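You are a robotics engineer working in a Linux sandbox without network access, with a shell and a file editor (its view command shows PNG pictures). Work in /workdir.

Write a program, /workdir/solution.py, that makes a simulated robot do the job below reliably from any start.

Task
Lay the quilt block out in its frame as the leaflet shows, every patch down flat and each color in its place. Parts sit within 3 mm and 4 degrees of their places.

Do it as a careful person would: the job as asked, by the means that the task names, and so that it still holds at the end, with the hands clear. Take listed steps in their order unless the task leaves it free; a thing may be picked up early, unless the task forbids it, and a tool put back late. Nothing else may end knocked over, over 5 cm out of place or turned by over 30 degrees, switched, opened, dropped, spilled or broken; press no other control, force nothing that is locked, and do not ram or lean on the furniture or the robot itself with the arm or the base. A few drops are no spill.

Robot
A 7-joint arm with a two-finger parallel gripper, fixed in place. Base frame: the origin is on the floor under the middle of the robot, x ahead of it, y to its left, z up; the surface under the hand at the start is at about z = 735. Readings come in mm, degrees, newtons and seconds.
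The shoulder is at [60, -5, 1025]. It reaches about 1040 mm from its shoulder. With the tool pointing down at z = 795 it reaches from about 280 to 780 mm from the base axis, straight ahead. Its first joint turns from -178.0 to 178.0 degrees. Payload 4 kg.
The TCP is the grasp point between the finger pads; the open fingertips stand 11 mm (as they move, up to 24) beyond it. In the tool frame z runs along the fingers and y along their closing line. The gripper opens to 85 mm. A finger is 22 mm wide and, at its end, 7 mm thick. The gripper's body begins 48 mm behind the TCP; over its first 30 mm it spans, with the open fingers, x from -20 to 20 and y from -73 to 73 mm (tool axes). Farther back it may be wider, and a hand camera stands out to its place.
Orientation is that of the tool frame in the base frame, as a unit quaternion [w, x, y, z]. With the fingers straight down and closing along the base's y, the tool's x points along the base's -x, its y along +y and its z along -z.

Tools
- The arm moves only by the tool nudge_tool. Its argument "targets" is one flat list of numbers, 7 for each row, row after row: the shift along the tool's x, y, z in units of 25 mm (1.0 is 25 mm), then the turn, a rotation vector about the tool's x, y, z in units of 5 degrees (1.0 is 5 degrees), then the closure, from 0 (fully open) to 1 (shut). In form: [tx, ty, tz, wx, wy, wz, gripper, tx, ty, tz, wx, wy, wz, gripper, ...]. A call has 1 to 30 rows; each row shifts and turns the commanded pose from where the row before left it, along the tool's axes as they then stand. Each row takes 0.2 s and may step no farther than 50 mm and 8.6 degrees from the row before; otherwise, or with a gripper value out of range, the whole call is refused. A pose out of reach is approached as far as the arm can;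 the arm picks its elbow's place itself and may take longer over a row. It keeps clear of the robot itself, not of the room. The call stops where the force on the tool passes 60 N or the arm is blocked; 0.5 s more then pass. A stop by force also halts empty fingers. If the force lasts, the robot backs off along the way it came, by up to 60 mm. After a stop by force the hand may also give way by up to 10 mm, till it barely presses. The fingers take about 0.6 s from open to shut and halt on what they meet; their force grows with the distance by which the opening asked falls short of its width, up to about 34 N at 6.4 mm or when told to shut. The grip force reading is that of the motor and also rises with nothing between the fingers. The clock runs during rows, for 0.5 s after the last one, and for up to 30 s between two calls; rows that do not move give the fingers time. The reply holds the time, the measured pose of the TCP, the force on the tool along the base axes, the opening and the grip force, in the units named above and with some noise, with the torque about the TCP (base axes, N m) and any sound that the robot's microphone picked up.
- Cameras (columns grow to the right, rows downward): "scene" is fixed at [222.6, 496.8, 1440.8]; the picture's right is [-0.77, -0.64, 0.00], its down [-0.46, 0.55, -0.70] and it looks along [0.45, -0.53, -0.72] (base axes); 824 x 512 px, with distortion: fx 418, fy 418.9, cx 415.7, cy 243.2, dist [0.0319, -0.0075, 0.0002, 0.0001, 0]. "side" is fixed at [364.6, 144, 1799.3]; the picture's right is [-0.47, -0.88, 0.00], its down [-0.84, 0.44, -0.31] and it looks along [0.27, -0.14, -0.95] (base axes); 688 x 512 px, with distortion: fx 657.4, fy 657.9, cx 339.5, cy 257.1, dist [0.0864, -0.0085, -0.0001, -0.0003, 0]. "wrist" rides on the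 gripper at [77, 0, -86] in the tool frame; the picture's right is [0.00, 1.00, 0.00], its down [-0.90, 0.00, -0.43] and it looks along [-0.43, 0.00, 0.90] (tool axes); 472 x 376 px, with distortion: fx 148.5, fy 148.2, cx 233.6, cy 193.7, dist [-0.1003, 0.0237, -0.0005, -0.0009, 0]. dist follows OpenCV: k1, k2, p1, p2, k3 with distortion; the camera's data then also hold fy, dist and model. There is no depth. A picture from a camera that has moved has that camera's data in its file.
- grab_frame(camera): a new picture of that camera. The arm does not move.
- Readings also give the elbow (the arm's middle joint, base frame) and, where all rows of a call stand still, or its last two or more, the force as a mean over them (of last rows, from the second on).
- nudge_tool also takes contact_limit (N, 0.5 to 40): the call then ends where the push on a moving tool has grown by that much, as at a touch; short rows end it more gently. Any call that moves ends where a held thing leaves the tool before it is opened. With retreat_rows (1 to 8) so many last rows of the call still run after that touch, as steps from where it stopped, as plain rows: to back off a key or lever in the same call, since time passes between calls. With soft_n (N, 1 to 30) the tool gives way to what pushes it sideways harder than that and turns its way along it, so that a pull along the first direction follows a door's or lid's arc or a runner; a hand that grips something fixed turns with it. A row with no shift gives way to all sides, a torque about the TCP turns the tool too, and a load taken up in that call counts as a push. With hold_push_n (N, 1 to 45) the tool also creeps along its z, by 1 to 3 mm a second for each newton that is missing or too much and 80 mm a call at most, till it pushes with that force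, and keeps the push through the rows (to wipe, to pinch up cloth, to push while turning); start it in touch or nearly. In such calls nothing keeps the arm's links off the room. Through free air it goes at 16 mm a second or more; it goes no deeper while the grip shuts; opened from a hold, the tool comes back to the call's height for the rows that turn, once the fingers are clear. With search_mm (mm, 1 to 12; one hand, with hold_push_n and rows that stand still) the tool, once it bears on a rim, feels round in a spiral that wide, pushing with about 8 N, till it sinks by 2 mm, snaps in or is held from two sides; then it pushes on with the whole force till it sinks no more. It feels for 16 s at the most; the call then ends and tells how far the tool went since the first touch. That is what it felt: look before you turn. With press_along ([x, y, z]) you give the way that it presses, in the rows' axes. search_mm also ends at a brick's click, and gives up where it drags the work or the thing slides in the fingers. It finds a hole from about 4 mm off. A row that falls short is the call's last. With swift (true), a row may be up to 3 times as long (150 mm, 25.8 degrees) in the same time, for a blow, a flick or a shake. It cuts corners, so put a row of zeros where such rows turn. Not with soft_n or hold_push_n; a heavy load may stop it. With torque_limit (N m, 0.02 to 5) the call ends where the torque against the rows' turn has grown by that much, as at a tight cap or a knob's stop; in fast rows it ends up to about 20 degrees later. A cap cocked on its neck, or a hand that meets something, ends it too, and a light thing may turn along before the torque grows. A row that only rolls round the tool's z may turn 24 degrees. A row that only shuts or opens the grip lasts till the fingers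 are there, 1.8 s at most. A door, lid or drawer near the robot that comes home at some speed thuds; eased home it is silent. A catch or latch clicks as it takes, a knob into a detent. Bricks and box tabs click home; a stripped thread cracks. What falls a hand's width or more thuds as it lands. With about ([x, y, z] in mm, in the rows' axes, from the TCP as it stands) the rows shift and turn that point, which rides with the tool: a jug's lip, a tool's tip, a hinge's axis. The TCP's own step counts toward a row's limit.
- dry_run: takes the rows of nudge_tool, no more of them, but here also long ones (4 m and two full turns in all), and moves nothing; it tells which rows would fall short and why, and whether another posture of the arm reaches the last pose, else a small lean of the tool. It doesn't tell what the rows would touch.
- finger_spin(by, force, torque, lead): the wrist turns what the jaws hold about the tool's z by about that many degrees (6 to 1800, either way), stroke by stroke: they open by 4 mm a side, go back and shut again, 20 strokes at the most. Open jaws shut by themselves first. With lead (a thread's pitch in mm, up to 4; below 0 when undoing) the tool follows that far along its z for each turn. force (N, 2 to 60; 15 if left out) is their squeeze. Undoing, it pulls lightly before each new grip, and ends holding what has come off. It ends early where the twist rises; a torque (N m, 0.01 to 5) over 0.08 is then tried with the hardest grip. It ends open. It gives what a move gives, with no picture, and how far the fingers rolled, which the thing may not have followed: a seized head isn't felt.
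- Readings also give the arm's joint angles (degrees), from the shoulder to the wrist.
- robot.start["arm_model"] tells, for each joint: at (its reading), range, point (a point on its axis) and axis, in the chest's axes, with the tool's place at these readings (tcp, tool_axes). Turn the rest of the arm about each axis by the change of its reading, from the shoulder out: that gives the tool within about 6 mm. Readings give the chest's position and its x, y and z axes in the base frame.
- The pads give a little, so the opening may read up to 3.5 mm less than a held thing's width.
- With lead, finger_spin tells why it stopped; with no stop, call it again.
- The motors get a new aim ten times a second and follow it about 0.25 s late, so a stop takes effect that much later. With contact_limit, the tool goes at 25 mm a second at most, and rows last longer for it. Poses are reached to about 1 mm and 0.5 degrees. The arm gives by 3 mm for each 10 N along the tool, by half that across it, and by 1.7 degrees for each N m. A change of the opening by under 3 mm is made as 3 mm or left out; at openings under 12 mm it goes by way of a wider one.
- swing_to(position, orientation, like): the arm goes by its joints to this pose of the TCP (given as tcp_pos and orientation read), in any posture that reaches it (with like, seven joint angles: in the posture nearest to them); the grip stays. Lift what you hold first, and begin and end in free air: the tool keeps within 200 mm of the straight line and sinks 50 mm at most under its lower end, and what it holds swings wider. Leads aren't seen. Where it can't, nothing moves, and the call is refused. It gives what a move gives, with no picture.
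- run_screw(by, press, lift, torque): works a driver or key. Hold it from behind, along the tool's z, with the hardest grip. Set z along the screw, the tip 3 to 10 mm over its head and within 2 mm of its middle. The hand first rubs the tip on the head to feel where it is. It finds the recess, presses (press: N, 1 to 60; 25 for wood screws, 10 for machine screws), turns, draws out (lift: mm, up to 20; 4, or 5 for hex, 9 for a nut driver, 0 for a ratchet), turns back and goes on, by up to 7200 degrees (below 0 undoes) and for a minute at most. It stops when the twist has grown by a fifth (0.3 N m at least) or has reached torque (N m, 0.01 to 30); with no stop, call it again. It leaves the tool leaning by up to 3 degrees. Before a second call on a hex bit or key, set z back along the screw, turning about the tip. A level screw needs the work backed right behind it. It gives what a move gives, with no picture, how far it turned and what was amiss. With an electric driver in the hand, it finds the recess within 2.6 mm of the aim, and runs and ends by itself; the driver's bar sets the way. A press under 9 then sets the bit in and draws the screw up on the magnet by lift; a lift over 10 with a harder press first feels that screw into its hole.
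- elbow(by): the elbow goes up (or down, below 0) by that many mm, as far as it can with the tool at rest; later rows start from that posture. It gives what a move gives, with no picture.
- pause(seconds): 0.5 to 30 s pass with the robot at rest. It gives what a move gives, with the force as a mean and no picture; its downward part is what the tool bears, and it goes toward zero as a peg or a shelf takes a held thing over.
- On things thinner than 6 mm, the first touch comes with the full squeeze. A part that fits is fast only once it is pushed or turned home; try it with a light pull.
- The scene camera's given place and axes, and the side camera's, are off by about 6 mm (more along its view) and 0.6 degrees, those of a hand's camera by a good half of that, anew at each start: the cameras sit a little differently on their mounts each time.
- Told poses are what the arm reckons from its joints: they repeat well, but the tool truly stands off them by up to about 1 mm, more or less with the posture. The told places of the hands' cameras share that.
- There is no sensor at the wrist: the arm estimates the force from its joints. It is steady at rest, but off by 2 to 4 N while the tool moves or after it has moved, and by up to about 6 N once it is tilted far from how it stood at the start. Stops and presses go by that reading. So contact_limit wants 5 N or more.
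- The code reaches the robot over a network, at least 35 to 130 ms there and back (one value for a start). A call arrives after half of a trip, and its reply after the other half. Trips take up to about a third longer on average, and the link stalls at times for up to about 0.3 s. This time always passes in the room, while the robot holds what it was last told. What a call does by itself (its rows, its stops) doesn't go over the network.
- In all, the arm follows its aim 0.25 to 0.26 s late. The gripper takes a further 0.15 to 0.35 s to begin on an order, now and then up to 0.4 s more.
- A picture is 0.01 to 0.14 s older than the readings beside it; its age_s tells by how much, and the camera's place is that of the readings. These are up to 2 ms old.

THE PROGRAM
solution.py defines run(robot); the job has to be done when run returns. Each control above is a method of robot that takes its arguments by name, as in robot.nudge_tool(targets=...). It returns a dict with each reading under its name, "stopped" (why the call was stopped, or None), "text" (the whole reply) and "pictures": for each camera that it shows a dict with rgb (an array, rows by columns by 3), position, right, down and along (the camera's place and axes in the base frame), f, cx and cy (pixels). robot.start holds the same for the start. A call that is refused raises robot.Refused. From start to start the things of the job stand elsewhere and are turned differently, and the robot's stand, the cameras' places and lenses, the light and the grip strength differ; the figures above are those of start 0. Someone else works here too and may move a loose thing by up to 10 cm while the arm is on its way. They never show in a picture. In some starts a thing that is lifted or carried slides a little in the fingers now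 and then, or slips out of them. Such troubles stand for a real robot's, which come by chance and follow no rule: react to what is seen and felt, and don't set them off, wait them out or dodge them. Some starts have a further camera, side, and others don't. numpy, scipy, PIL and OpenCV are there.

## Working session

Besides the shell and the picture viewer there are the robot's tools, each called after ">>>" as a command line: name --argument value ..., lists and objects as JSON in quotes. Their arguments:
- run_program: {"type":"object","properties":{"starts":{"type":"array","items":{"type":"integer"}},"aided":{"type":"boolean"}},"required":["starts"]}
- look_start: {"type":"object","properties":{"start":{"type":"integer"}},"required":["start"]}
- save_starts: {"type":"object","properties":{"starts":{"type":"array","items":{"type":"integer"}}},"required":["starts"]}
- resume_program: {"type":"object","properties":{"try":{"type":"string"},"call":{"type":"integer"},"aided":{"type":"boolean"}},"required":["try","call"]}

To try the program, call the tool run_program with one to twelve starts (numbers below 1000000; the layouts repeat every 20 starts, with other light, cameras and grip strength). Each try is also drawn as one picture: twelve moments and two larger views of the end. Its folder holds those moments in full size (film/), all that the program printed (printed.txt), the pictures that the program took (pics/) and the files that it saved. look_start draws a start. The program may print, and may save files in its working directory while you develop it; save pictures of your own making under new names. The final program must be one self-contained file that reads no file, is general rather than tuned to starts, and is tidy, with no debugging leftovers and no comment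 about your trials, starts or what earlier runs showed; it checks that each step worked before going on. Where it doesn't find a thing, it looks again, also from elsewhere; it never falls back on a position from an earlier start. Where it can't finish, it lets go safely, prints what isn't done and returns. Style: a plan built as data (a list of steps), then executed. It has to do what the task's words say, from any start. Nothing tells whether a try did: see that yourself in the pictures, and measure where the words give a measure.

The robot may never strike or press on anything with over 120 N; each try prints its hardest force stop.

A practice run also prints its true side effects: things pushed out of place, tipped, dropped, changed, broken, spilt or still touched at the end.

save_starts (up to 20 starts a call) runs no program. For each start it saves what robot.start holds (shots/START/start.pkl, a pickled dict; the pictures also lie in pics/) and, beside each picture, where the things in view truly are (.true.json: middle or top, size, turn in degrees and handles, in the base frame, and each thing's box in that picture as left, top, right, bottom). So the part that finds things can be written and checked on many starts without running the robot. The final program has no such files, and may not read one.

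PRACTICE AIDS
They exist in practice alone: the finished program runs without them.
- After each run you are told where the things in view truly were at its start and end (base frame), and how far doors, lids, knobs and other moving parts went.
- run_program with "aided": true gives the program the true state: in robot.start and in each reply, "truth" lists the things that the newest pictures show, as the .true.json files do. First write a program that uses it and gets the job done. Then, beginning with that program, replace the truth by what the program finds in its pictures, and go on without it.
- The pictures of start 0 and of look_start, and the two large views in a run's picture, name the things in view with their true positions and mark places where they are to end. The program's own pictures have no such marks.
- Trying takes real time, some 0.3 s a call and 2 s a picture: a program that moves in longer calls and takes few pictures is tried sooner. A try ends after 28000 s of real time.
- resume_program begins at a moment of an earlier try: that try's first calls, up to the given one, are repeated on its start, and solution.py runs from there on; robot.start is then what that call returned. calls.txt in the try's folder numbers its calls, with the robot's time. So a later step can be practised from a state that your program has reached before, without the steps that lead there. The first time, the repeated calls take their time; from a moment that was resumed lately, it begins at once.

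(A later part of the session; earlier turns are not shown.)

```bash
cd /workdir/dev; ls -la; wc -l p*.py hook.py lib.py; cat build.sh summ.sh; cat p1_model.py p2_view.py
```

```text
total 220
drwxr-xr-x 2 agent agent  4096 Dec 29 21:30 .
drwxr-xr-x 9 agent agent  4096 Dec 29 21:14 ..
-rw-r--r-- 1 agent agent  4341 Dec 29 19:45 ba1.py
-rw-r--r-- 1 agent agent  2479 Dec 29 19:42 base.py
-rwxr-xr-x 1 agent agent   249 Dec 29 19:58 build.sh
-rw-r--r-- 1 agent agent   913 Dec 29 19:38 e1.py
-rw-r--r-- 1 agent agent   982 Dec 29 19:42 e2.py
-rw-r--r-- 1 agent agent   930 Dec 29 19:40 geo.py
-rw-r--r-- 1 agent agent  2486 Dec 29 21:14 hook.py
-rw-r--r-- 1 agent agent  2333 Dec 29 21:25 lib.py
-rw-r--r-- 1 agent agent   200 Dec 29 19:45 mount0.npy
-rw-r--r-- 1 agent agent  6057 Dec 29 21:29 p1_model.py
-rw-r--r-- 1 agent agent 15230 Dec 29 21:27 p2_view.py
-rw-r--r-- 1 agent agent  5603 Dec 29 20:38 p3_find.py
-rw-r--r-- 1 agent agent  9156 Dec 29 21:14 p4_arm.py
-rw-r--r-- 1 agent agent 27544 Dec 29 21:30 p5_job.py
-rw-r--r-- 1 agent agent   857 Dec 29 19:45 plot.py
-rw-r--r-- 1 agent agent   655 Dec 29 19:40 show.py
-rwxr-xr-x 1 agent agent   224 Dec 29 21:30 summ.sh
-rw-r--r-- 1 agent agent   607 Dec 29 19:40 t1.py
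-rw-r--r-- 1 agent agent   653 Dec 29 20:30 t10.py
-rw-r--r-- 1 agent agent  1206 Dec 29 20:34 t11.py
-rw-r--r-- 1 agent agent   491 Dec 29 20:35 t12.py
-rw-r--r-- 1 agent agent   749 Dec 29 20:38 t13.py
-rw-r--r-- 1 agent agent  1671 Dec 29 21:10 t14.py
-rw-r--r-- 1 agent agent   339 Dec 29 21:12 t15.py
-rw-r--r-- 1 agent agent   344 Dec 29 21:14 t16.py
-rw-r--r-- 1 agent agent   397 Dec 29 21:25 t17.py
-rw-r--r-- 1 agent agent  1481 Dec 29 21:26 t18.py
-rw-r--r-- 1 agent agent  1261 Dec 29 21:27 t19.py
-rw-r--r-- 1 agent agent   955 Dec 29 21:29 t19b.py
-rw-r--r-- 1 agent agent   981 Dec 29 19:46 t2.py
-rw-r--r-- 1 agent agent   395 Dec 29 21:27 t20.py
-rw-r--r-- 1 agent agent   734 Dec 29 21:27 t21.py
-rw-r--r-- 1 agent agent  1923 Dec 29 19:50 t3.py
-rw-r--r-- 1 agent agent  1197 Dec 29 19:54 t4.py
-rw-r--r-- 1 agent agent  1603 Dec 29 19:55 t5.py
-rw-r--r-- 1 agent agent   337 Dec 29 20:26 t6.py
-rw-r--r-- 1 agent agent   595 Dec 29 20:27 t7.py
-rw-r--r-- 1 agent agent  1369 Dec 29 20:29 t8.py
-rw-r--r-- 1 agent agent   855 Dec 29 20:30 t9.py
  154 p1_model.py
  297 p2_view.py
  107 p3_find.py
  190 p4_arm.py
  521 p5_job.py
   14 plot.py
   45 hook.py
   39 lib.py
 1367 total
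#!/bin/bash
cd /workdir/dev
if [ "$1" = final ]; then cat p[0-9]_*.py | grep -v '# DEV' > ../solution.py; else cat p[0-9]_*.py hook.py > ../solution.py; fi
python3 -c "import ast;ast.parse(open('/workdir/solution.py').read())"; wc -l ../solution.py
#!/bin/bash
for d in /workdir/runs/$1*; do echo "== $d"; grep -h "Setback\|stopped\|SLIP\|Not done\|laid out\|^cpu\|Error\|calibrated\|^floor" $d/printed.txt | cut -c1-200 | awk '/Not done/{n++; if(n>1) next} {print}'; done
"""Lay out the quilt block in its frame.

The hand camera is calibrated on the frame's printed seams. Each patch is then taken by its
knob, lowered into free room beside its place, slid home under the camera and checked.
Lengths are in mm, angles in degrees, poses are 4 x 4 matrices in the base frame.
"""
from collections import Counter, namedtuple

import cv2
import numpy as np
from scipy.linalg import block_diag
from scipy.ndimage import gaussian_filter1d, maximum_filter
from scipy.optimize import least_squares, linear_sum_assignment
from scipy.spatial.transform import Rotation
from scipy.special import ndtr

# ---------------------------------------------------------------- the kit

CELL, BLOCK, APEX, ARC_END = 57.0, 101.0, 80.0, 59.0    # printed seams, from the middle
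WALL, OUTER = 101.5, 120.0                              # half widths of the frame
RIM, FLOOR = 6.0, 14.0                                  # rim over floor, floor over mat
THICK, KNOB_RADIUS, KNOB_HEIGHT = 5.0, 6.0, 18.0
KNOB_SHOULDER = 16.2                                    # where its rounded top shows an edge
PLAY = 0.25                                             # a patch's edge inside its seam


def pose(x=0.0, y=0.0, z=0.0, yaw=0.0):
    c, s = np.cos(np.radians(yaw)), np.sin(np.radians(yaw))
    return np.array([[c, -s, 0, x], [s, c, 0, y], [0, 0, 1, z], [0, 0, 0, 1.0]])


def turned(rotvec):
    out = np.eye(4)
    out[:3, :3] = Rotation.from_rotvec(rotvec, degrees=True).as_matrix()
    return out


def shifted(T, shift, rotvec=(0, 0, 0)):
    """T moved by shift and turned about its own origin, both along the outer axes."""
    out = T.copy()
    out[:3, :3] = turned(rotvec)[:3, :3] @ T[:3, :3]
    out[:3, 3] += shift
    return out


def difference(T, ref):
    """The shift and the turn that take ref to T."""
    turn = Rotation.from_matrix(T[:3, :3] @ ref[:3, :3].T).as_rotvec(degrees=True)
    return np.r_[T[:3, 3] - ref[:3, 3], turn]


def apply(T, points):
    return points @ T[:3, :3].T + T[:3, 3]


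def at_height(points, z):
    return np.concatenate([points, np.full(points.shape[:-1] + (1,), float(z))], -1)


def yaw_of(T):
    return np.degrees(np.arctan2(T[1, 0], T[0, 0]))


def tilt_of(T):
    return np.degrees(np.arccos(min(1.0, abs(T[2, 2]))))


def wrap(angle, period=360.0):
    return (angle + period / 2) % period - period / 2


def unit(v):
    return v / np.maximum(np.linalg.norm(v, axis=-1, keepdims=True), 1e-9)


def line(a, b):
    return np.linspace(a, b, 25)


def seam_arc(grow=0.0, half=CELL):
    """The curved seam on the +x side of the block, running toward +y."""
    rise = APEX - ARC_END
    radius = (CELL ** 2 + rise ** 2) / (2 * rise)
    angle = np.linspace(-1, 1, 25) * np.arcsin(half / (radius + grow))
    return np.c_[APEX - radius + (radius + grow) * np.cos(angle), (radius + grow) * np.sin(angle)]


def sides(*corners):
    return [line(a, b) for a, b in zip(corners, corners[1:] + corners[:1])]


def chop(edges, length, trim):
    """Cuts edges into pieces about that long, of nine points each, leaving out their ends."""
    pieces = []
    for edge in edges:
        run = np.r_[0, np.cumsum(np.linalg.norm(np.diff(edge, axis=0), axis=1))]
        if run[-1] > 2 * trim + 4:
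            count = max(1, round((run[-1] - 2 * trim) / length))
            along = np.linspace(trim, run[-1] - trim, 9 * count)
            points = np.c_[np.interp(along, run, edge[:, 0]), np.interp(along, run, edge[:, 1])]
            pieces.append(points.reshape(count, 9, 2))
    return np.concatenate(pieces)


class Shape:
    """A patch's outline, counter-clockwise round its knob, with z = 0 on its top face."""

    def __init__(self, name, edges, knob, period, outward):
        self.name, self.knob, self.period = name, np.array(knob, float), period
        self.outward = np.array(outward, float)
        edges = [edge - self.knob for edge in edges]
        self.outline = np.concatenate([edge[:-1] for edge in edges])
        self.pieces = at_height(chop(edges, 11.0, 3.0), 0.0)
        self.normals = np.cross(unit(self.pieces[:, -1] - self.pieces[:, 0]), [0, 0, 1])
        self.radius = np.linalg.norm(self.outline, axis=1).max()

    def covers(self, T, points):
        """Which points lie within the patch at pose T."""
        outline = self.outline.astype(np.float32)
        return np.array([abs(z) < 3 and cv2.pointPolygonTest(outline, (x, y), False) > 0
                         for x, y, z in apply(np.linalg.inv(T), points).tolist()], bool)


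def make_shapes(play=PLAY):
    near, far, half = CELL + play, BLOCK - play, CELL - play
    slant = play * np.sqrt(2)
    hollow, bulge = seam_arc(play, half), seam_arc(-play, half)
    tip = CELL - slant
    return {shape.name: shape for shape in (
        Shape("corner square", sides((near, near), (far, near), (far, far), (near, far)),
              (79.0, 79.0), 90, (1, 1)),
        Shape("arch", sides(hollow[0], (far, -half), (far, half), hollow[-1])[:3] + [hollow[::-1]],
              (90.5, 0.0), 360, (1, 0)),
        Shape("curve", sides(bulge[-1], (near, half), (near, -half), bulge[0])[:3] + [bulge],
              (67.5, 0.0), 360, (1, 0)),
        Shape("triangle", sides((half, play + slant), (half, half), (play + slant, half)),
              (38.0, 38.0), 360, (1, 1)),
        Shape("large square", sides((tip, 0), (0, tip), (-tip, 0), (0, -tip)),
              (0.0, 0.0), 90, (0, 0)))}


SHAPES = make_shapes()
ROUND = np.linspace(0, 2 * np.pi, 90, endpoint=False).reshape(10, 9)
KNOB_EDGE = at_height(KNOB_RADIUS * np.stack([np.cos(ROUND), np.sin(ROUND)], -1), KNOB_SHOULDER)


def four_times(edges):
    return [edge @ pose(yaw=90 * k)[:2, :2].T for k in range(4) for edge in edges]


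SEAMS = at_height(chop(four_times([
    line((CELL, -98), (CELL, -61)), line((CELL, -54), (CELL, -4)), line((CELL, 4), (CELL, 54)),
    line((CELL, 61), (CELL, 98)), line((CELL - 3, 3), (3, CELL - 3)), seam_arc(0, 50)]), 10.0, 2.0), 0.0)
RIM_EDGE = at_height(chop(four_times([line((OUTER, -OUTER), (OUTER, OUTER))]), 10.0, 5.0), RIM)


# ---------------------------------------------------------------- pictures

FINGER_HALF_WIDTH, FINGER_THICK, FINGER_REACH = 11.0, 7.0, 24.0
BLUR = 1.0                                              # of an edge in a picture, pixels
MUTE = 0.9                                              # how little the background's brightness counts
SWELL = 0.5                                             # gaps and shadows make a patch look larger, pixels
Marks = namedtuple("Marks", "points normals targets sigma swells")
Others = namedtuple("Others", "frame patches")          # what is round a patch


def camera_pose(picture):
    u, _, vt = np.linalg.svd(np.array([picture["right"], picture["down"], picture["along"]]).T)
    T = np.eye(4)
    T[:3, :3], T[:3, 3] = u @ vt, picture["position"]
    return T


class View:
    """A picture of the hand camera, with the tool's pose and the opening at that time."""

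    def __init__(self, picture, tool_in_camera, opening, mount, balance):
        self.picture, self.opening = picture, opening
        self.told = camera_pose(picture)
        self.tool = self.told @ tool_in_camera
        self.image = np.asarray(picture["rgb"], np.float32) * np.float32(balance)
        self.correct(mount)

    def correct(self, mount, drift=np.zeros(6)):
        """mount: shift, turn, zoom and centre of the camera; drift: the arm's error here."""
        camera = self.told @ shifted(np.eye(4), mount[:3], mount[3:6])
        self.camera = shifted(camera, drift[:3], drift[3:])
        self.eye = self.camera[:3, 3]
        picture = self.picture
        self.focal = np.array([picture["f"], picture.get("fy", picture["f"])]) * (1 + mount[6])
        self.centre = np.array([picture["cx"], picture["cy"]]) + mount[7:9]

    def anchor(self, seen, true):
        """Moves the camera so that what it shows at one pose comes to lie at the other."""
        self.camera, self.tool = [true @ np.linalg.inv(seen) @ T for T in (self.camera, self.tool)]
        self.eye = self.camera[:3, 3]

    def project(self, points):
        local = (points - self.eye) @ self.camera[:3, :3]
        x, y = np.moveaxis(local[..., :2] / np.maximum(local[..., 2:], 1.0), -1, 0)
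        k1, k2, p1, p2, k3 = self.picture.get("dist", np.zeros(5))
        r2 = np.minimum(x * x + y * y, 9.0)
        radial = 1 + r2 * (k1 + r2 * (k2 + r2 * k3))
        return np.stack([x * radial + 2 * p1 * x * y + p2 * (r2 + 2 * x * x),
                         y * radial + 2 * p2 * x * y + p1 * (r2 + 2 * y * y)], -1) * self.focal + self.centre

    def sample(self, pixels):
        grid = pixels.reshape(len(pixels), -1, 2).astype(np.float32)
        values = cv2.remap(self.image, grid, None, cv2.INTER_CUBIC, borderMode=cv2.BORDER_REPLICATE)
        return np.maximum(values, 0).reshape(pixels.shape[:-1] + (3,))

    def sees(self, points, margin=2.5):
        """Which points lie in the picture and are not behind the gripper."""
        pixels = self.project(points)
        seen = ((pixels > 5) & (pixels < np.array(self.image.shape[1::-1]) - 6)).all(-1)
        to_tool = np.linalg.inv(self.tool)
        eye = apply(to_tool, self.eye)
        ray = apply(to_tool, points) - eye
        for x in np.linspace(-1, 1, 5) * (FINGER_HALF_WIDTH + margin):
            share = (x - eye[0]) / np.minimum(ray[..., 0], -1e-6)
            y = np.abs(eye[1] + share * ray[..., 1]) - self.opening / 2
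            back = FINGER_REACH - eye[2] - share * ray[..., 2]
            thick = FINGER_THICK + np.interp(back, [8, 12, 36], [0, 5, 11])
            finger = (back > -margin) & (y > -margin) & (y < thick + margin)
            seen &= ~((share < 1.02) & (finger | (back > 36 - margin)))
        return seen

    def hidden_by(self, points, patches, margin):
        """Which points lie behind or right beside these (shape, pose) patches."""
        mask = np.zeros(self.image.shape[:2], np.uint8)
        for shape, T in patches:
            for z in (0.0, -THICK):
                outline = self.project(apply(T, at_height(shape.outline, z)))
                cv2.fillPoly(mask, [outline.round().astype(np.int32)], 1)
        mask = cv2.dilate(mask, np.ones((2 * margin + 1,) * 2, np.uint8))
        pixels = np.clip(self.project(points).round().astype(int), 0, np.array(mask.shape[::-1]) - 1)
        hidden = mask[pixels[..., 1], pixels[..., 0]] > 0
        for _, T in patches:
            hidden |= self.behind_knob(points, T)
        return hidden

    def behind_knob(self, points, T, margin=2.5):
        to_patch = np.linalg.inv(T)
        eye, local = apply(to_patch, self.eye), apply(to_patch, points)
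        hidden = np.zeros(points.shape[:-1], bool)
        for z in np.linspace(0, KNOB_HEIGHT, 5):
            share = (z - eye[2]) / (local[..., 2:] - eye[2])
            hidden |= np.linalg.norm((eye + share * (local - eye))[..., :2], axis=-1) < KNOB_RADIUS + margin
        return hidden

    def profiles(self, pieces, offsets):
        """Colours across each piece of an edge, outward, with its middle and its normal."""
        pixels = self.project(pieces)
        along = unit(pixels[:, -1] - pixels[:, 0])
        normals = np.c_[-along[:, 1], along[:, 0]]
        grid = pixels[:, :, None] + normals[:, None, None] * offsets[:, None]
        return np.sort(self.sample(grid), axis=1)[:, 2:-2].mean(1), pixels[:, 4], normals


def peak(score, offsets):
    """Where each row has its highest score, between samples, and that score (0 at an end)."""
    rows, best = np.arange(len(score)), score.argmax(1)
    i = np.clip(best, 1, len(offsets) - 2)
    a, b, c = score[rows, i - 1], score[rows, i], score[rows, i + 1]
    between = np.clip((a - c) / np.minimum(2 * (a - 2 * b + c), -1e-9), -1, 1)
    return offsets[i] + between * (offsets[1] - offsets[0]), b, best == i


def frame_marks(view, T, reach, patches=()):
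    """Finds the printed seams and the rim's outer edge within reach pixels of pose T.

    Also gives how many pieces should have been in sight."""
    offsets = np.arange(-reach - 3, reach + 3.1, 0.5)
    found, expected = [], 0
    for model in (SEAMS, RIM_EDGE):
        pieces = apply(T, model)
        use = (view.sees(pieces, 4.0) & ~view.hidden_by(pieces, patches, 4)).all(1)
        if model is RIM_EDGE:
            along = unit(pieces[:, -1] - pieces[:, 0])
            use &= ((view.eye - pieces[:, 4]) * np.cross(along, [0, 0, 1])).sum(1) < 2.0
        if not use.any():
            continue
        colours, middles, normals = view.profiles(pieces[use], offsets)
        if model is SEAMS:
            score = gaussian_filter1d(np.log(colours.mean(2) + 5), 2, axis=1, order=2) / 0.003
        else:
            warmth = colours[..., 0] - colours[..., 2]
            score = -gaussian_filter1d(warmth, 2, axis=1, order=1) / (0.025 * colours[..., 0].max(1)[:, None] + 0.5)
        where, height, inside = peak(score[:, 6:-6], offsets[6:-6])
        good = inside & (height > 1)
        found.append((model[use, 4][good], normals[good], (middles + normals * where[:, None])[good],
                      np.full(good.sum(), 0.25), np.zeros(good.sum())))
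        expected += use.sum()
    return join_marks(found), expected


def join_marks(found):
    empty = (np.zeros((0, 3)), np.zeros((0, 2)), np.zeros((0, 2)), np.zeros(0), np.zeros(0))
    return Marks(*[np.concatenate(part) for part in zip(empty, *found)])


def edge_marks(view, model, T, depths, reach, colour, doubt, swell):
    """Finds these pieces of the edge of a top face within reach pixels of pose T.

    Each profile is matched with: the top's colour, the same in shade on a side face of that
    depth, and any colour beyond, whose brightness counts little as shadows and gaps change it."""
    if not len(model):
        return join_marks([])
    pieces = apply(T, model)
    offsets = np.arange(-reach - 4, reach + 8.1, 0.5)
    colours, middles, normals = view.profiles(pieces, offsets)
    foot = view.project(pieces[:, 4] - np.outer(depths, T[:3, 2]))
    side = np.clip(((foot - middles) * normals).sum(1), 0, 5)[:, None, None, None]
    shifts = np.arange(-reach, reach + 0.1, 0.25)
    shades = np.linspace(0.2, 1.0, 5)
    s = (offsets - shifts[:, None])[None, :, None]
    window = ndtr(s + 3.0) * ndtr(side + 3.0 - s)
    beyond = ndtr((s - side) / BLUR)
    top = 1 - ndtr(s / BLUR)
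    own = top + shades[:, None] * (1 - top - beyond)
    window, beyond = np.broadcast_to(window, own.shape), np.broadcast_to(beyond, own.shape)
    aa, ab, bb = [(window * u * v).sum(-1)[..., None] for u, v in ((own, own), (own, beyond), (beyond, beyond))]
    ay, by, y = [(window * u) @ colours[:, None] for u in (own, beyond, 1.0)]
    inner, outer = (bb * ay - ab * by) / (aa * bb - ab * ab), (aa * by - ab * ay) / (aa * bb - ab * ab)
    ground = unit(by + 4 * bb)

    def product(u, v):
        return (u * v).sum(-1) - MUTE * (u * ground).sum(-1) * (v * ground).sum(-1)

    yy = (window * ((colours ** 2).sum(-1)[:, None, None] - MUTE * (ground @ colours[:, None].swapaxes(2, 3)) ** 2)).sum(-1)
    misfit = yy - product(inner, ay) - product(outer, by)
    spread = yy - product(y, y) / window.sum(-1)
    off_hue = np.linalg.norm(unit(inner + 4) - unit(colour + 4), axis=-1)
    cost = np.log((misfit + 30) / (spread + 30)) + ((shades - 0.55) / 0.8) ** 2 + (off_hue / 0.12) ** 2
    where, height, inside = peak(-cost.min(2), shifts)
    good = inside & (height > 0.7)
    where -= 0.12 + 0.15 * side.ravel()                 # the edge is rounded and catches light
    sigma = 0.25 + 0.05 * side.ravel() + 0.6 * np.exp(-np.maximum(height, 0)) + doubt
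    return Marks(model[good, 4], normals[good], (middles + normals * where[:, None])[good], sigma[good],
                 np.full(good.sum(), swell))


def colour_at(view, points, use):
    return np.median(view.sample(view.project(points))[use], axis=0) if use.any() else np.ones(3)


def outline_marks(view, shape, T, reach, others):
    """The marks of a patch's outline, and how many should have been in sight."""
    pieces, normals = apply(T, shape.pieces), shape.normals @ T[:3, :3].T
    use = (view.sees(pieces) & ~view.behind_knob(pieces, T)).mean(1) > 0.85
    beside = pieces[:, 4] + 3.5 * normals
    x, y, z = np.abs(apply(np.linalg.inv(others.frame), beside) - [0, 0, RIM]).T
    abutting = (np.maximum(x, y) > WALL) & (np.maximum(x, y) < OUTER) & (z < 4)
    for other, where in others.patches:
        if np.linalg.norm(where[:3, 3] - T[:3, 3]) < shape.radius + other.radius + 5:
            use &= view.behind_knob(pieces, where, 1.0).mean(1) < 0.25
            abutting |= other.covers(where, beside)
    inside = pieces - 4.0 * normals[:, None]
    colour = colour_at(view, inside, view.sees(inside) & ~view.behind_knob(inside, T))
    return edge_marks(view, shape.pieces[use], T, THICK * ~abutting[use], reach, colour,
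                      0.3 * abutting[use], SWELL), use.sum()


def knob_marks(view, T, reach):
    """The marks of a near knob's top where its side does not show, and how many were looked for."""
    pieces = apply(T, KNOB_EDGE)
    outward = unit(pieces[:, 4] - apply(T, np.array([0, 0, KNOB_SHOULDER])))
    use = view.sees(pieces).all(1) & ((unit(view.eye - pieces[:, 4]) * outward).sum(1) < 0.03)
    use &= np.linalg.norm(view.eye - T[:3, 3]) < 200
    inside = apply(T, KNOB_EDGE * [0.4, 0.4, 1])
    colour = colour_at(view, inside, view.sees(inside))
    return edge_marks(view, KNOB_EDGE[use], T, np.zeros(use.sum()), reach, colour, 0.0, 0.0), use.sum()


def patch_marks(view, shape, T, reach, others, knob=True):
    marks, expected = outline_marks(view, shape, T, reach, others)
    if not knob:
        return marks, expected
    top, more = knob_marks(view, T, reach)
    return join_marks([marks, top]), expected + more


def misses(view, T, marks):
    return ((view.project(apply(T, marks.points)) - marks.targets) * marks.normals).sum(1)


Fit = namedtuple("Fit", "pose share count expected")


def fit_pose(views, measure, prior, sigma, reaches, start=None, heading=0.0):
    """Fits a pose to the marks that measure(view, pose, reach) finds in the views.

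    sigma says how far it may leave the prior: three shifts and three turns, along axes turned
    by heading. The share of the expected marks that agree tells how good the fit is."""
    axes = block_diag(np.kron(np.eye(2), pose(yaw=heading)[:3, :3].T) / np.array(sigma, float)[:, None],
                      np.eye(len(views)))
    T, swell = prior if start is None else start, np.zeros(len(views))

    def residuals(trial):
        return np.concatenate([misses(view, trial, marks) + s * marks.swells
                               for view, s, (marks, _) in zip(views, swell, found)])

    for reach in reaches:
        found = [measure(view, T, reach) for view in views]
        noise, expected = np.concatenate([marks.sigma for marks, _ in found]), sum(n for _, n in found)
        if len(noise) < 3:
            return Fit(T, 0.0, 0, expected)
        for widen in (2.0 * reach, reach, reach / 2, 1.0, 1.0):
            r = residuals(T)
            J = np.stack([(residuals(shifted(T, d[:3], d[3:])) - r) / 0.01 for d in 0.01 * np.eye(6)], 1)
            J = np.c_[J, block_diag(*[marks.swells[:, None] for marks, _ in found])]
            weight = 1 / (noise ** 2 + (r / (1.5 * max(widen, 1.0))) ** 2)
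            step = -np.linalg.solve(J.T @ (J * weight[:, None]) + axes.T @ axes,
                                    J.T @ (weight * r) + axes.T @ axes @ np.r_[difference(T, prior), swell])
            T, swell = shifted(T, step[:3], step[3:6]), np.clip(swell + step[6:], -2, 2)
    count = int((np.abs(residuals(T)) < 0.55 + noise).sum())
    return Fit(T, count / expected, count, expected)


def fit_frame(view, prior, sigma, reaches, patches):
    return fit_pose([view], lambda v, T, reach: frame_marks(v, T, reach, patches), prior, sigma, reaches)


def fit_patch(views, shape, prior, sigma, reaches, others, knob=True, **options):
    return fit_pose(views, lambda v, T, reach: patch_marks(v, shape, T, reach, others, knob),
                    prior, sigma, reaches, **options)


def calibrate(views, frame, patches=()):
    """Adjusts the camera's mount and the frame's pose to several views of the frame."""
    sigma = np.r_[20, 20, 20, 0.3, 0.3, 5, 3, 3, 3, 0.4, 0.4, 0.4, 0.01, 1, 1,
                  np.tile([0.4, 0.4, 0.4, 0.08, 0.08, 0.08], len(views))]

    def settle(x):
        for view, drift in zip(views, x[15:].reshape(-1, 6)):
            view.correct(x[6:15], drift)
        return shifted(frame, x[:3], x[3:6])

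    def residuals(x, found, scale):
        T = settle(x)
        r = np.concatenate([misses(view, T, marks) for view, (marks, _) in zip(views, found)]) / scale
        return np.r_[np.sign(r) * np.sqrt(4 * np.log1p(r * r / 4)), x / sigma]

    x = np.zeros(len(sigma))
    for reach in (9, 6, 3, 2):
        T = settle(x)
        found = [frame_marks(view, T, reach, patches) for view in views]
        x = least_squares(residuals, x, x_scale=sigma, args=(found, 0.1 * reach), max_nfev=12).x
    T = settle(x)
    agree = sum((np.abs(misses(view, T, marks)) < 0.6).sum() for view, (marks, _) in zip(views, found))
    return x[6:15], T, agree / max(1, sum(expected for _, expected in found))
```

```bash
cd /workdir/dev; cat p3_find.py p4_arm.py
```

```text
# ---------------------------------------------------------------- finding things

TABLE = 735.0                                           # rough height of the work top
WORK_AREA = (330.0, 880.0, -560.0, 560.0)               # x and y range of the search
HUES = {"navy": (98, 40, 0.15, 9), "teal": (185, 45, 0.18, 9),         # hue and its spread,
        "pink": (24, 38, 0.25, 9), "yellow": (-80, 19, 0.42, 9),        # least and most strength
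        "wood": (-51, 24, 0.16, 0.9)}
Kind = namedtuple("Kind", "shape colour")


class TopView:
    """A view redrawn as the level plane z seen from above; rows run along x, columns along y."""

    def __init__(self, view, z, area, step):
        x, y = np.meshgrid(np.arange(area[0], area[1], step), np.arange(area[2], area[3], step), indexing="ij")
        self.step, self.points = step, at_height(np.stack([x, y], -1), z)
        slant = np.linalg.norm(self.points[..., :2] - view.eye[:2], axis=-1) / (view.eye[2] - z)
        self.seen = (view.sees(self.points, 3.0) & (slant < 1.6)).astype(np.float32)
        self.rgb = cv2.GaussianBlur(view.sample(view.project(self.points)), (0, 0), 0.7)

    def stencil(self, outline, yaw, radius):
        half = int(radius / self.step) + 1
        mask = np.zeros((2 * half + 1,) * 2, np.uint8)
        points = (outline @ pose(yaw=yaw)[:2, :2].T / self.step + half)[:, ::-1]
        cv2.fillPoly(mask, [(points * 16).round().astype(np.int32)], 1, shift=4)
        return mask

    def mean(self, values, stencil, weights):
        """The weighted mean of the values under the stencil at every place, and its weight."""
        kernel = stencil.astype(np.float32) / stencil.sum()
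        total, share = [cv2.filter2D(v, -1, kernel, borderType=cv2.BORDER_CONSTANT)
                        for v in (values * weights, weights)]
        return total / np.maximum(share, 0.05), share


def likeness(rgb, colour):
    """How much each pixel is of that colour; about 1 more on it than on the grey mat."""
    r, g, b = np.moveaxis(np.log(rgb + 8), -1, 0)
    strength = np.hypot(r - g, b - g)
    if colour == "cream":
        plain = np.clip((0.32 - strength) / 0.1, 0, 1)
        return plain * (0.6 * np.clip((r - b - 0.02) / 0.14, 0, 1) + 0.5 * np.clip(g - np.median(g), -0.3, 1.2))
    hue, width, least, most = HUES[colour]
    off = np.abs(wrap(np.degrees(np.arctan2(b - g, r - g)) - hue))
    return (np.clip((width - off) / (0.3 * width), 0, 1)
            * np.clip(np.minimum(strength - least, most - strength) / 0.12, 0, 1))


def grey_balance(view, points):
    """Gains that make the picture grey at most of these points."""
    colours = view.sample(view.project(points))[view.sees(points)] + 1
    gains = np.median(colours.mean(1, keepdims=True) / colours, axis=0)
    return gains / gains.mean()


def find_frame(view, floors):
    """The best match for the wooden rim, tried at these floor heights, and its score."""
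    square = np.array([(1, 1), (-1, 1), (-1, -1), (1, -1)])
    best, score = None, 0.0
    for z in floors:
        top = TopView(view, z + RIM, WORK_AREA, 4.0)
        wood = likeness(top.rgb, "wood")
        for yaw in range(-45, 45, 3):
            a, b, c, d = [top.stencil(square * half, yaw, 1.42 * (OUTER + 10))
                          for half in (WALL - 12, WALL, OUTER, OUTER + 10)]
            (rim, share), (beside, _) = [top.mean(wood, s, top.seen) for s in (c - b, d - c + b - a)]
            match = (rim - beside) * np.clip(share / 0.7, 0, 1)
            if match.max() > score:
                score = match.max()
                best = pose(*top.points.reshape(-1, 3)[match.argmax(), :2], z, yaw)
    return best, score


def find_knobs(view, z, area, step, known):
    """For each place in the area, how much the level z looks like the top of an unknown knob."""
    top = TopView(view, z, area, step)
    wood = likeness(top.rgb, "wood") * ~view.hidden_by(top.points, known, 0)
    disc, inner, outer = [top.stencil(unit(KNOB_EDGE[..., :2].reshape(-1, 2)) * r, 0, 20) for r in (3, 14, 19)]
    return top.mean(wood, disc, top.seen)[0] - 2.5 * top.mean(wood, outer - inner, top.seen)[0]


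def find_patches(view, kind, z, area, known=(), slack=5.0, step=2.5):
    """(score, pose) of all that looks like such a patch with its top at about height z.

    The known patches are left out; a knob has to show within slack of where it belongs."""
    shape = SHAPES[kind.shape]
    top = TopView(view, z, area, step)
    like = likeness(top.rgb, kind.colour)
    weights = top.seen * ~view.hidden_by(top.points, known, 0)
    if (like * weights).sum() * step ** 2 < 300:
        return []
    weights *= 1 - 0.9 * likeness(top.rgb, "wood") * (1 - np.clip(like, 0, 1))
    yaws = np.arange(0, shape.period, 6)
    grow = cv2.getStructuringElement(cv2.MORPH_ELLIPSE, (2 * round(7 / step) + 1,) * 2)
    scores = []
    for yaw in yaws:
        inside = top.stencil(shape.outline, yaw, shape.radius + 10)
        ring = cv2.dilate(inside, grow) - inside
        (own, share), (beside, _) = top.mean(like, inside, weights), top.mean(like, ring, weights)
        scores.append((own - beside) * np.clip(share / 0.7, 0, 1))
    knobs = maximum_filter(find_knobs(view, z + KNOB_HEIGHT, area, step, known), 2 * round(slack / step) + 1)
    best, turn = np.max(scores, axis=0) * np.clip(0.4 + 1.5 * knobs, 0.4, 1), np.argmax(scores, axis=0)
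    peaks = np.argwhere((best > 0.22) & (best == maximum_filter(best, round(40 / step))))
    found = [(best[i, j], pose(*top.points[i, j], yaws[turn[i, j]])) for i, j in peaks]
    return sorted(found, key=lambda item: -item[0])


# ---------------------------------------------------------------- the arm

DOWN = np.diag([-1.0, 1.0, -1.0, 1.0])
FULL_OPENING, READY_OPENING = 85.0, 25.0
TOUCH = 6.0                                             # newtons


class Setback(Exception):
    """A step did not work out, and may be tried again."""


def tool_pose(x, y, z, yaw, lean=0.0):
    """Fingers down; at yaw 180 the camera is on the far side, and a lean below 0 raises it."""
    return pose(x, y, z, yaw) @ turned([0, -lean, 0]) @ DOWN


def heading_of(T):
    return np.degrees(np.arctan2(-T[..., 0, 1], T[..., 1, 1]))


def raised(T, by):
    return shifted(T, [0, 0, by])


class Arm:
    """Moves the tool between poses, and keeps track of the pose that it was last told."""

    def __init__(self, robot):
        self.robot = robot
        self.read(robot.start)
        self.aim, self.closure = self.pose, 1 - min(self.width, FULL_OPENING) / FULL_OPENING
        model = robot.start["arm_model"]
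        joints = np.array(model["point"], float)
        self.shoulder = np.array(robot.start["chest position"]) + [joints[1][0], 0, joints[1][2]]
        self.stretch = np.linalg.norm(joints[3] - joints[1]) + np.linalg.norm(joints[5] - joints[3]) - 16
        self.hand = np.linalg.norm(model["tcp"] - joints[5])

    def read(self, reply):
        w, x, y, z = reply["orientation"]
        self.pose = pose(*reply["tcp_pos"])
        self.pose[:3, :3] = Rotation.from_quat([x, y, z, w]).as_matrix()
        self.width, self.roll = reply["width"], reply["joint angles"][-1]

    def bearing(self, points):
        return np.degrees(np.arctan2(points[..., 1] - self.shoulder[1], points[..., 0] - self.shoulder[0]))

    def twist(self, T):
        """About how far the last joint stands from the middle of its range at these poses."""
        return wrap(heading_of(T) - self.bearing(T[..., :3, 3]) - 180)

    def overreach(self, T):
        wrist = T[..., :3, 3] - self.hand * T[..., :3, 2]
        return np.linalg.norm(wrist - self.shoulder, axis=-1) - self.stretch

    def path(self, target, step):
        """Poses from the aim to the target, turning the way that the last joint allows."""
        start = self.aim
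        yaw = self.bearing(start[:3, 3]) + 180 + self.roll + wrap(self.twist(start) - self.roll)
        end_yaw = self.bearing(target[:3, 3]) + 180 + self.twist(target)
        upright = pose(yaw=-yaw) @ start
        lean = difference(pose(yaw=-end_yaw) @ target, upright)[3:]
        shift = target[:3, 3] - start[:3, 3]
        rows = max(np.linalg.norm(shift) / step, (abs(end_yaw - yaw) + np.linalg.norm(lean)) / 8.0, 0.01)
        speeds = np.ones(int(np.ceil(rows))) if rows < 2 else np.r_[0.5, np.ones(int(np.ceil(rows)) - 1), 0.5]
        for share in np.cumsum(speeds) / speeds.sum():
            T = pose(yaw=yaw + share * (end_yaw - yaw)) @ turned(share * lean) @ upright
            T[:3, 3] = start[:3, 3] + share * shift
            yield T

    def send(self, poses, **options):
        """Runs through the poses and tells why it was stopped, if it was."""
        for first in range(0, len(poses), 30):
            rows = []
            for T in poses[first:first + 30]:
                change = difference(np.linalg.inv(self.aim) @ T, np.eye(4))
                rows += [*(change[:3] / 25), *(change[3:] / 5), self.closure]
                self.aim = T
            reply = self.robot.nudge_tool(targets=[float(v) for v in rows], **options)
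            self.read(reply)
            if reply["stopped"]:
                return reply["stopped"]
        return None

    def move(self, *targets, step=40.0):
        """Moves through free air, pausing at each target, and comes to rest at the last."""
        start, poses = self.aim, []
        for target in targets:
            poses += [*self.path(target, step), target]
            self.aim = target
        self.aim = start
        stopped = self.send(poses + [target])
        error = difference(self.pose, target)
        if stopped or np.abs(error).max() > 4:
            self.aim = self.pose
            raise Setback(stopped or "the arm fell short of a pose")
        self.aim = shifted(target, 0.25 * error[:3], 0.25 * error[3:])

    def feel(self, target, step):
        """Moves straight to the target until it touches something; tells whether it did."""
        start = self.aim
        stopped = self.send(list(self.path(target, step)), contact_limit=TOUCH)
        if stopped:
            way = unit(target[:3, 3] - start[:3, 3])
            self.aim = shifted(target, way * (way @ (self.pose[:3, 3] - target[:3, 3])))
            if "force" not in stopped:
                raise Setback(stopped)
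        return bool(stopped)

    def fingers(self, opening):
        self.closure = 1 - opening / FULL_OPENING
        self.send([self.aim])

    def holds_knob(self):
        return self.closure == 1 and abs(self.width - 2 * KNOB_RADIUS) < 4


# ---------------------------------------------------------------- planning a patch's move

TIP_GAP, HALF_GRIP = 3.5, 7.0                           # fingertips over the patch; half their hold
CRUISE = 50.0                                           # from a grip on the mat up to free air
Grasp = namedtuple("Grasp", "cost grip goal")

GRASP_YAWS, GRASP_LEANS = np.array([(yaw, lean) for yaw in range(0, 360, 5) for lean in range(-28, 29, 4)]).T
GRASPS = np.array([tool_pose(0, 0, TIP_GAP + HALF_GRIP + FINGER_HALF_WIDTH * abs(np.sin(np.radians(lean))), yaw, lean)
                   @ pose(z=HALF_GRIP - FINGER_REACH) for yaw, lean in zip(GRASP_YAWS, GRASP_LEANS)])


def finger_room(tools, obstacles):
    """How near the open fingers come to the obstacles, rows of x, y, z and radius."""
    near = obstacles[np.linalg.norm(obstacles[:, :2] - tools[0, :2, 3], axis=1) < 70]
    local = (near[None, :, :3] - tools[:, None, :3, 3]) @ tools[:, :3, :3]
    aside = np.maximum(np.abs(local[..., :2]) - [FINGER_HALF_WIDTH, READY_OPENING / 2 + FINGER_THICK + 3], 0)
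    room = np.linalg.norm(aside, axis=-1) - near[:, 3]
    return np.where(local[..., 2] < FINGER_REACH + 1, room, 99.0).min(1, initial=99.0)


def awkwardness(arm, patch, obstacles):
    """For every grasp of the patch at this pose, how ill it suits the arm and the fingers."""
    tools = patch @ GRASPS
    beyond = np.maximum(arm.overreach(tools), arm.overreach(pose(z=CRUISE) @ tools))
    twist, room = np.abs(arm.twist(tools)), finger_room(tools, obstacles)
    forward, sideways = np.degrees(np.arcsin(tools[:, 2, :2].T))
    return (np.where(beyond > 0, 100 + beyond, 0) + (np.maximum(twist - 110, 0) / 28) ** 2 + 30 * (twist > 170)
            + 0.4 * np.maximum(4 - room, 0) ** 2 + 40 * (room < 1)
            + np.maximum(0.075 * forward, -0.15 * forward) + (sideways / 8) ** 2)


def plan_grasp(arm, shape, start, goals, obstacles):
    """The best way to hold the patch both at the start and at one of these like goals."""
    cost = awkwardness(arm, start, obstacles)
    if shape.name in ("arch", "curve"):                 # shutting along its length centres it
        cost += np.minimum((wrap(GRASP_YAWS, 180) / 10) ** 2, 8)
    options = []
    for goal in goals:
        total = cost + awkwardness(arm, goal, obstacles)
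        total += np.abs(arm.twist(start @ GRASPS) - arm.twist(goal @ GRASPS)) / 200
        options.append(Grasp(total.min(), np.linalg.inv(GRASPS[total.argmin()]), goal))
    return min(options, key=lambda option: option.cost)


class Room:
    """The free room in the frame between the patches laid so far, in the frame's own axes."""
    STEP, HALF = 0.2, 130.0

    def __init__(self, patches):
        free = np.zeros((round(2 * self.HALF / self.STEP),) * 2, np.uint8)
        walls = WALL * np.array([(1, 1), (-1, 1), (-1, -1), (1, -1)])
        for outline, value in [(walls, 1)] + [(apply(T, at_height(s.outline, 0))[:, :2], 0) for s, T in patches]:
            cv2.fillPoly(free, [((outline[:, ::-1] + self.HALF) / self.STEP * 16).astype(np.int32)], value, shift=4)
        inside, outside = [cv2.distanceTransform(m, cv2.DIST_L2, 5) for m in (free, 1 - free)]
        self.distance = (inside - outside) * self.STEP

    def clearance(self, shape, T, shifts=np.zeros(2)):
        points = apply(T, at_height(shape.outline, 0))[:, :2] + shifts[..., None, :]
        cells = np.clip(((points + self.HALF) / self.STEP).round().astype(int), 0, len(self.distance) - 1)
        return self.distance[cells[..., 0], cells[..., 1]].min(-1)

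    def entry(self, shape, goal, blocked):
        """Where near its goal the patch is likeliest to go down, given the poses where it did not."""
        grid = np.arange(-7, 7.1, 0.25)
        shifts = np.stack(np.meshgrid(grid, grid), -1)
        distance = np.linalg.norm(shifts, axis=-1)
        errors = np.exp(-distance / 0.6)
        for T in blocked:
            errors *= 0.05 + (self.clearance(shape, T, shifts) < 0.2)
        fits = (self.clearance(shape, goal, shifts) > 0).astype(float)
        chance = cv2.filter2D(fits, -1, errors / errors.sum(), borderType=cv2.BORDER_CONSTANT)
        return shifted(goal, [*shifts.reshape(-1, 2)[np.argmax(chance - 0.01 * distance)], 0])
```

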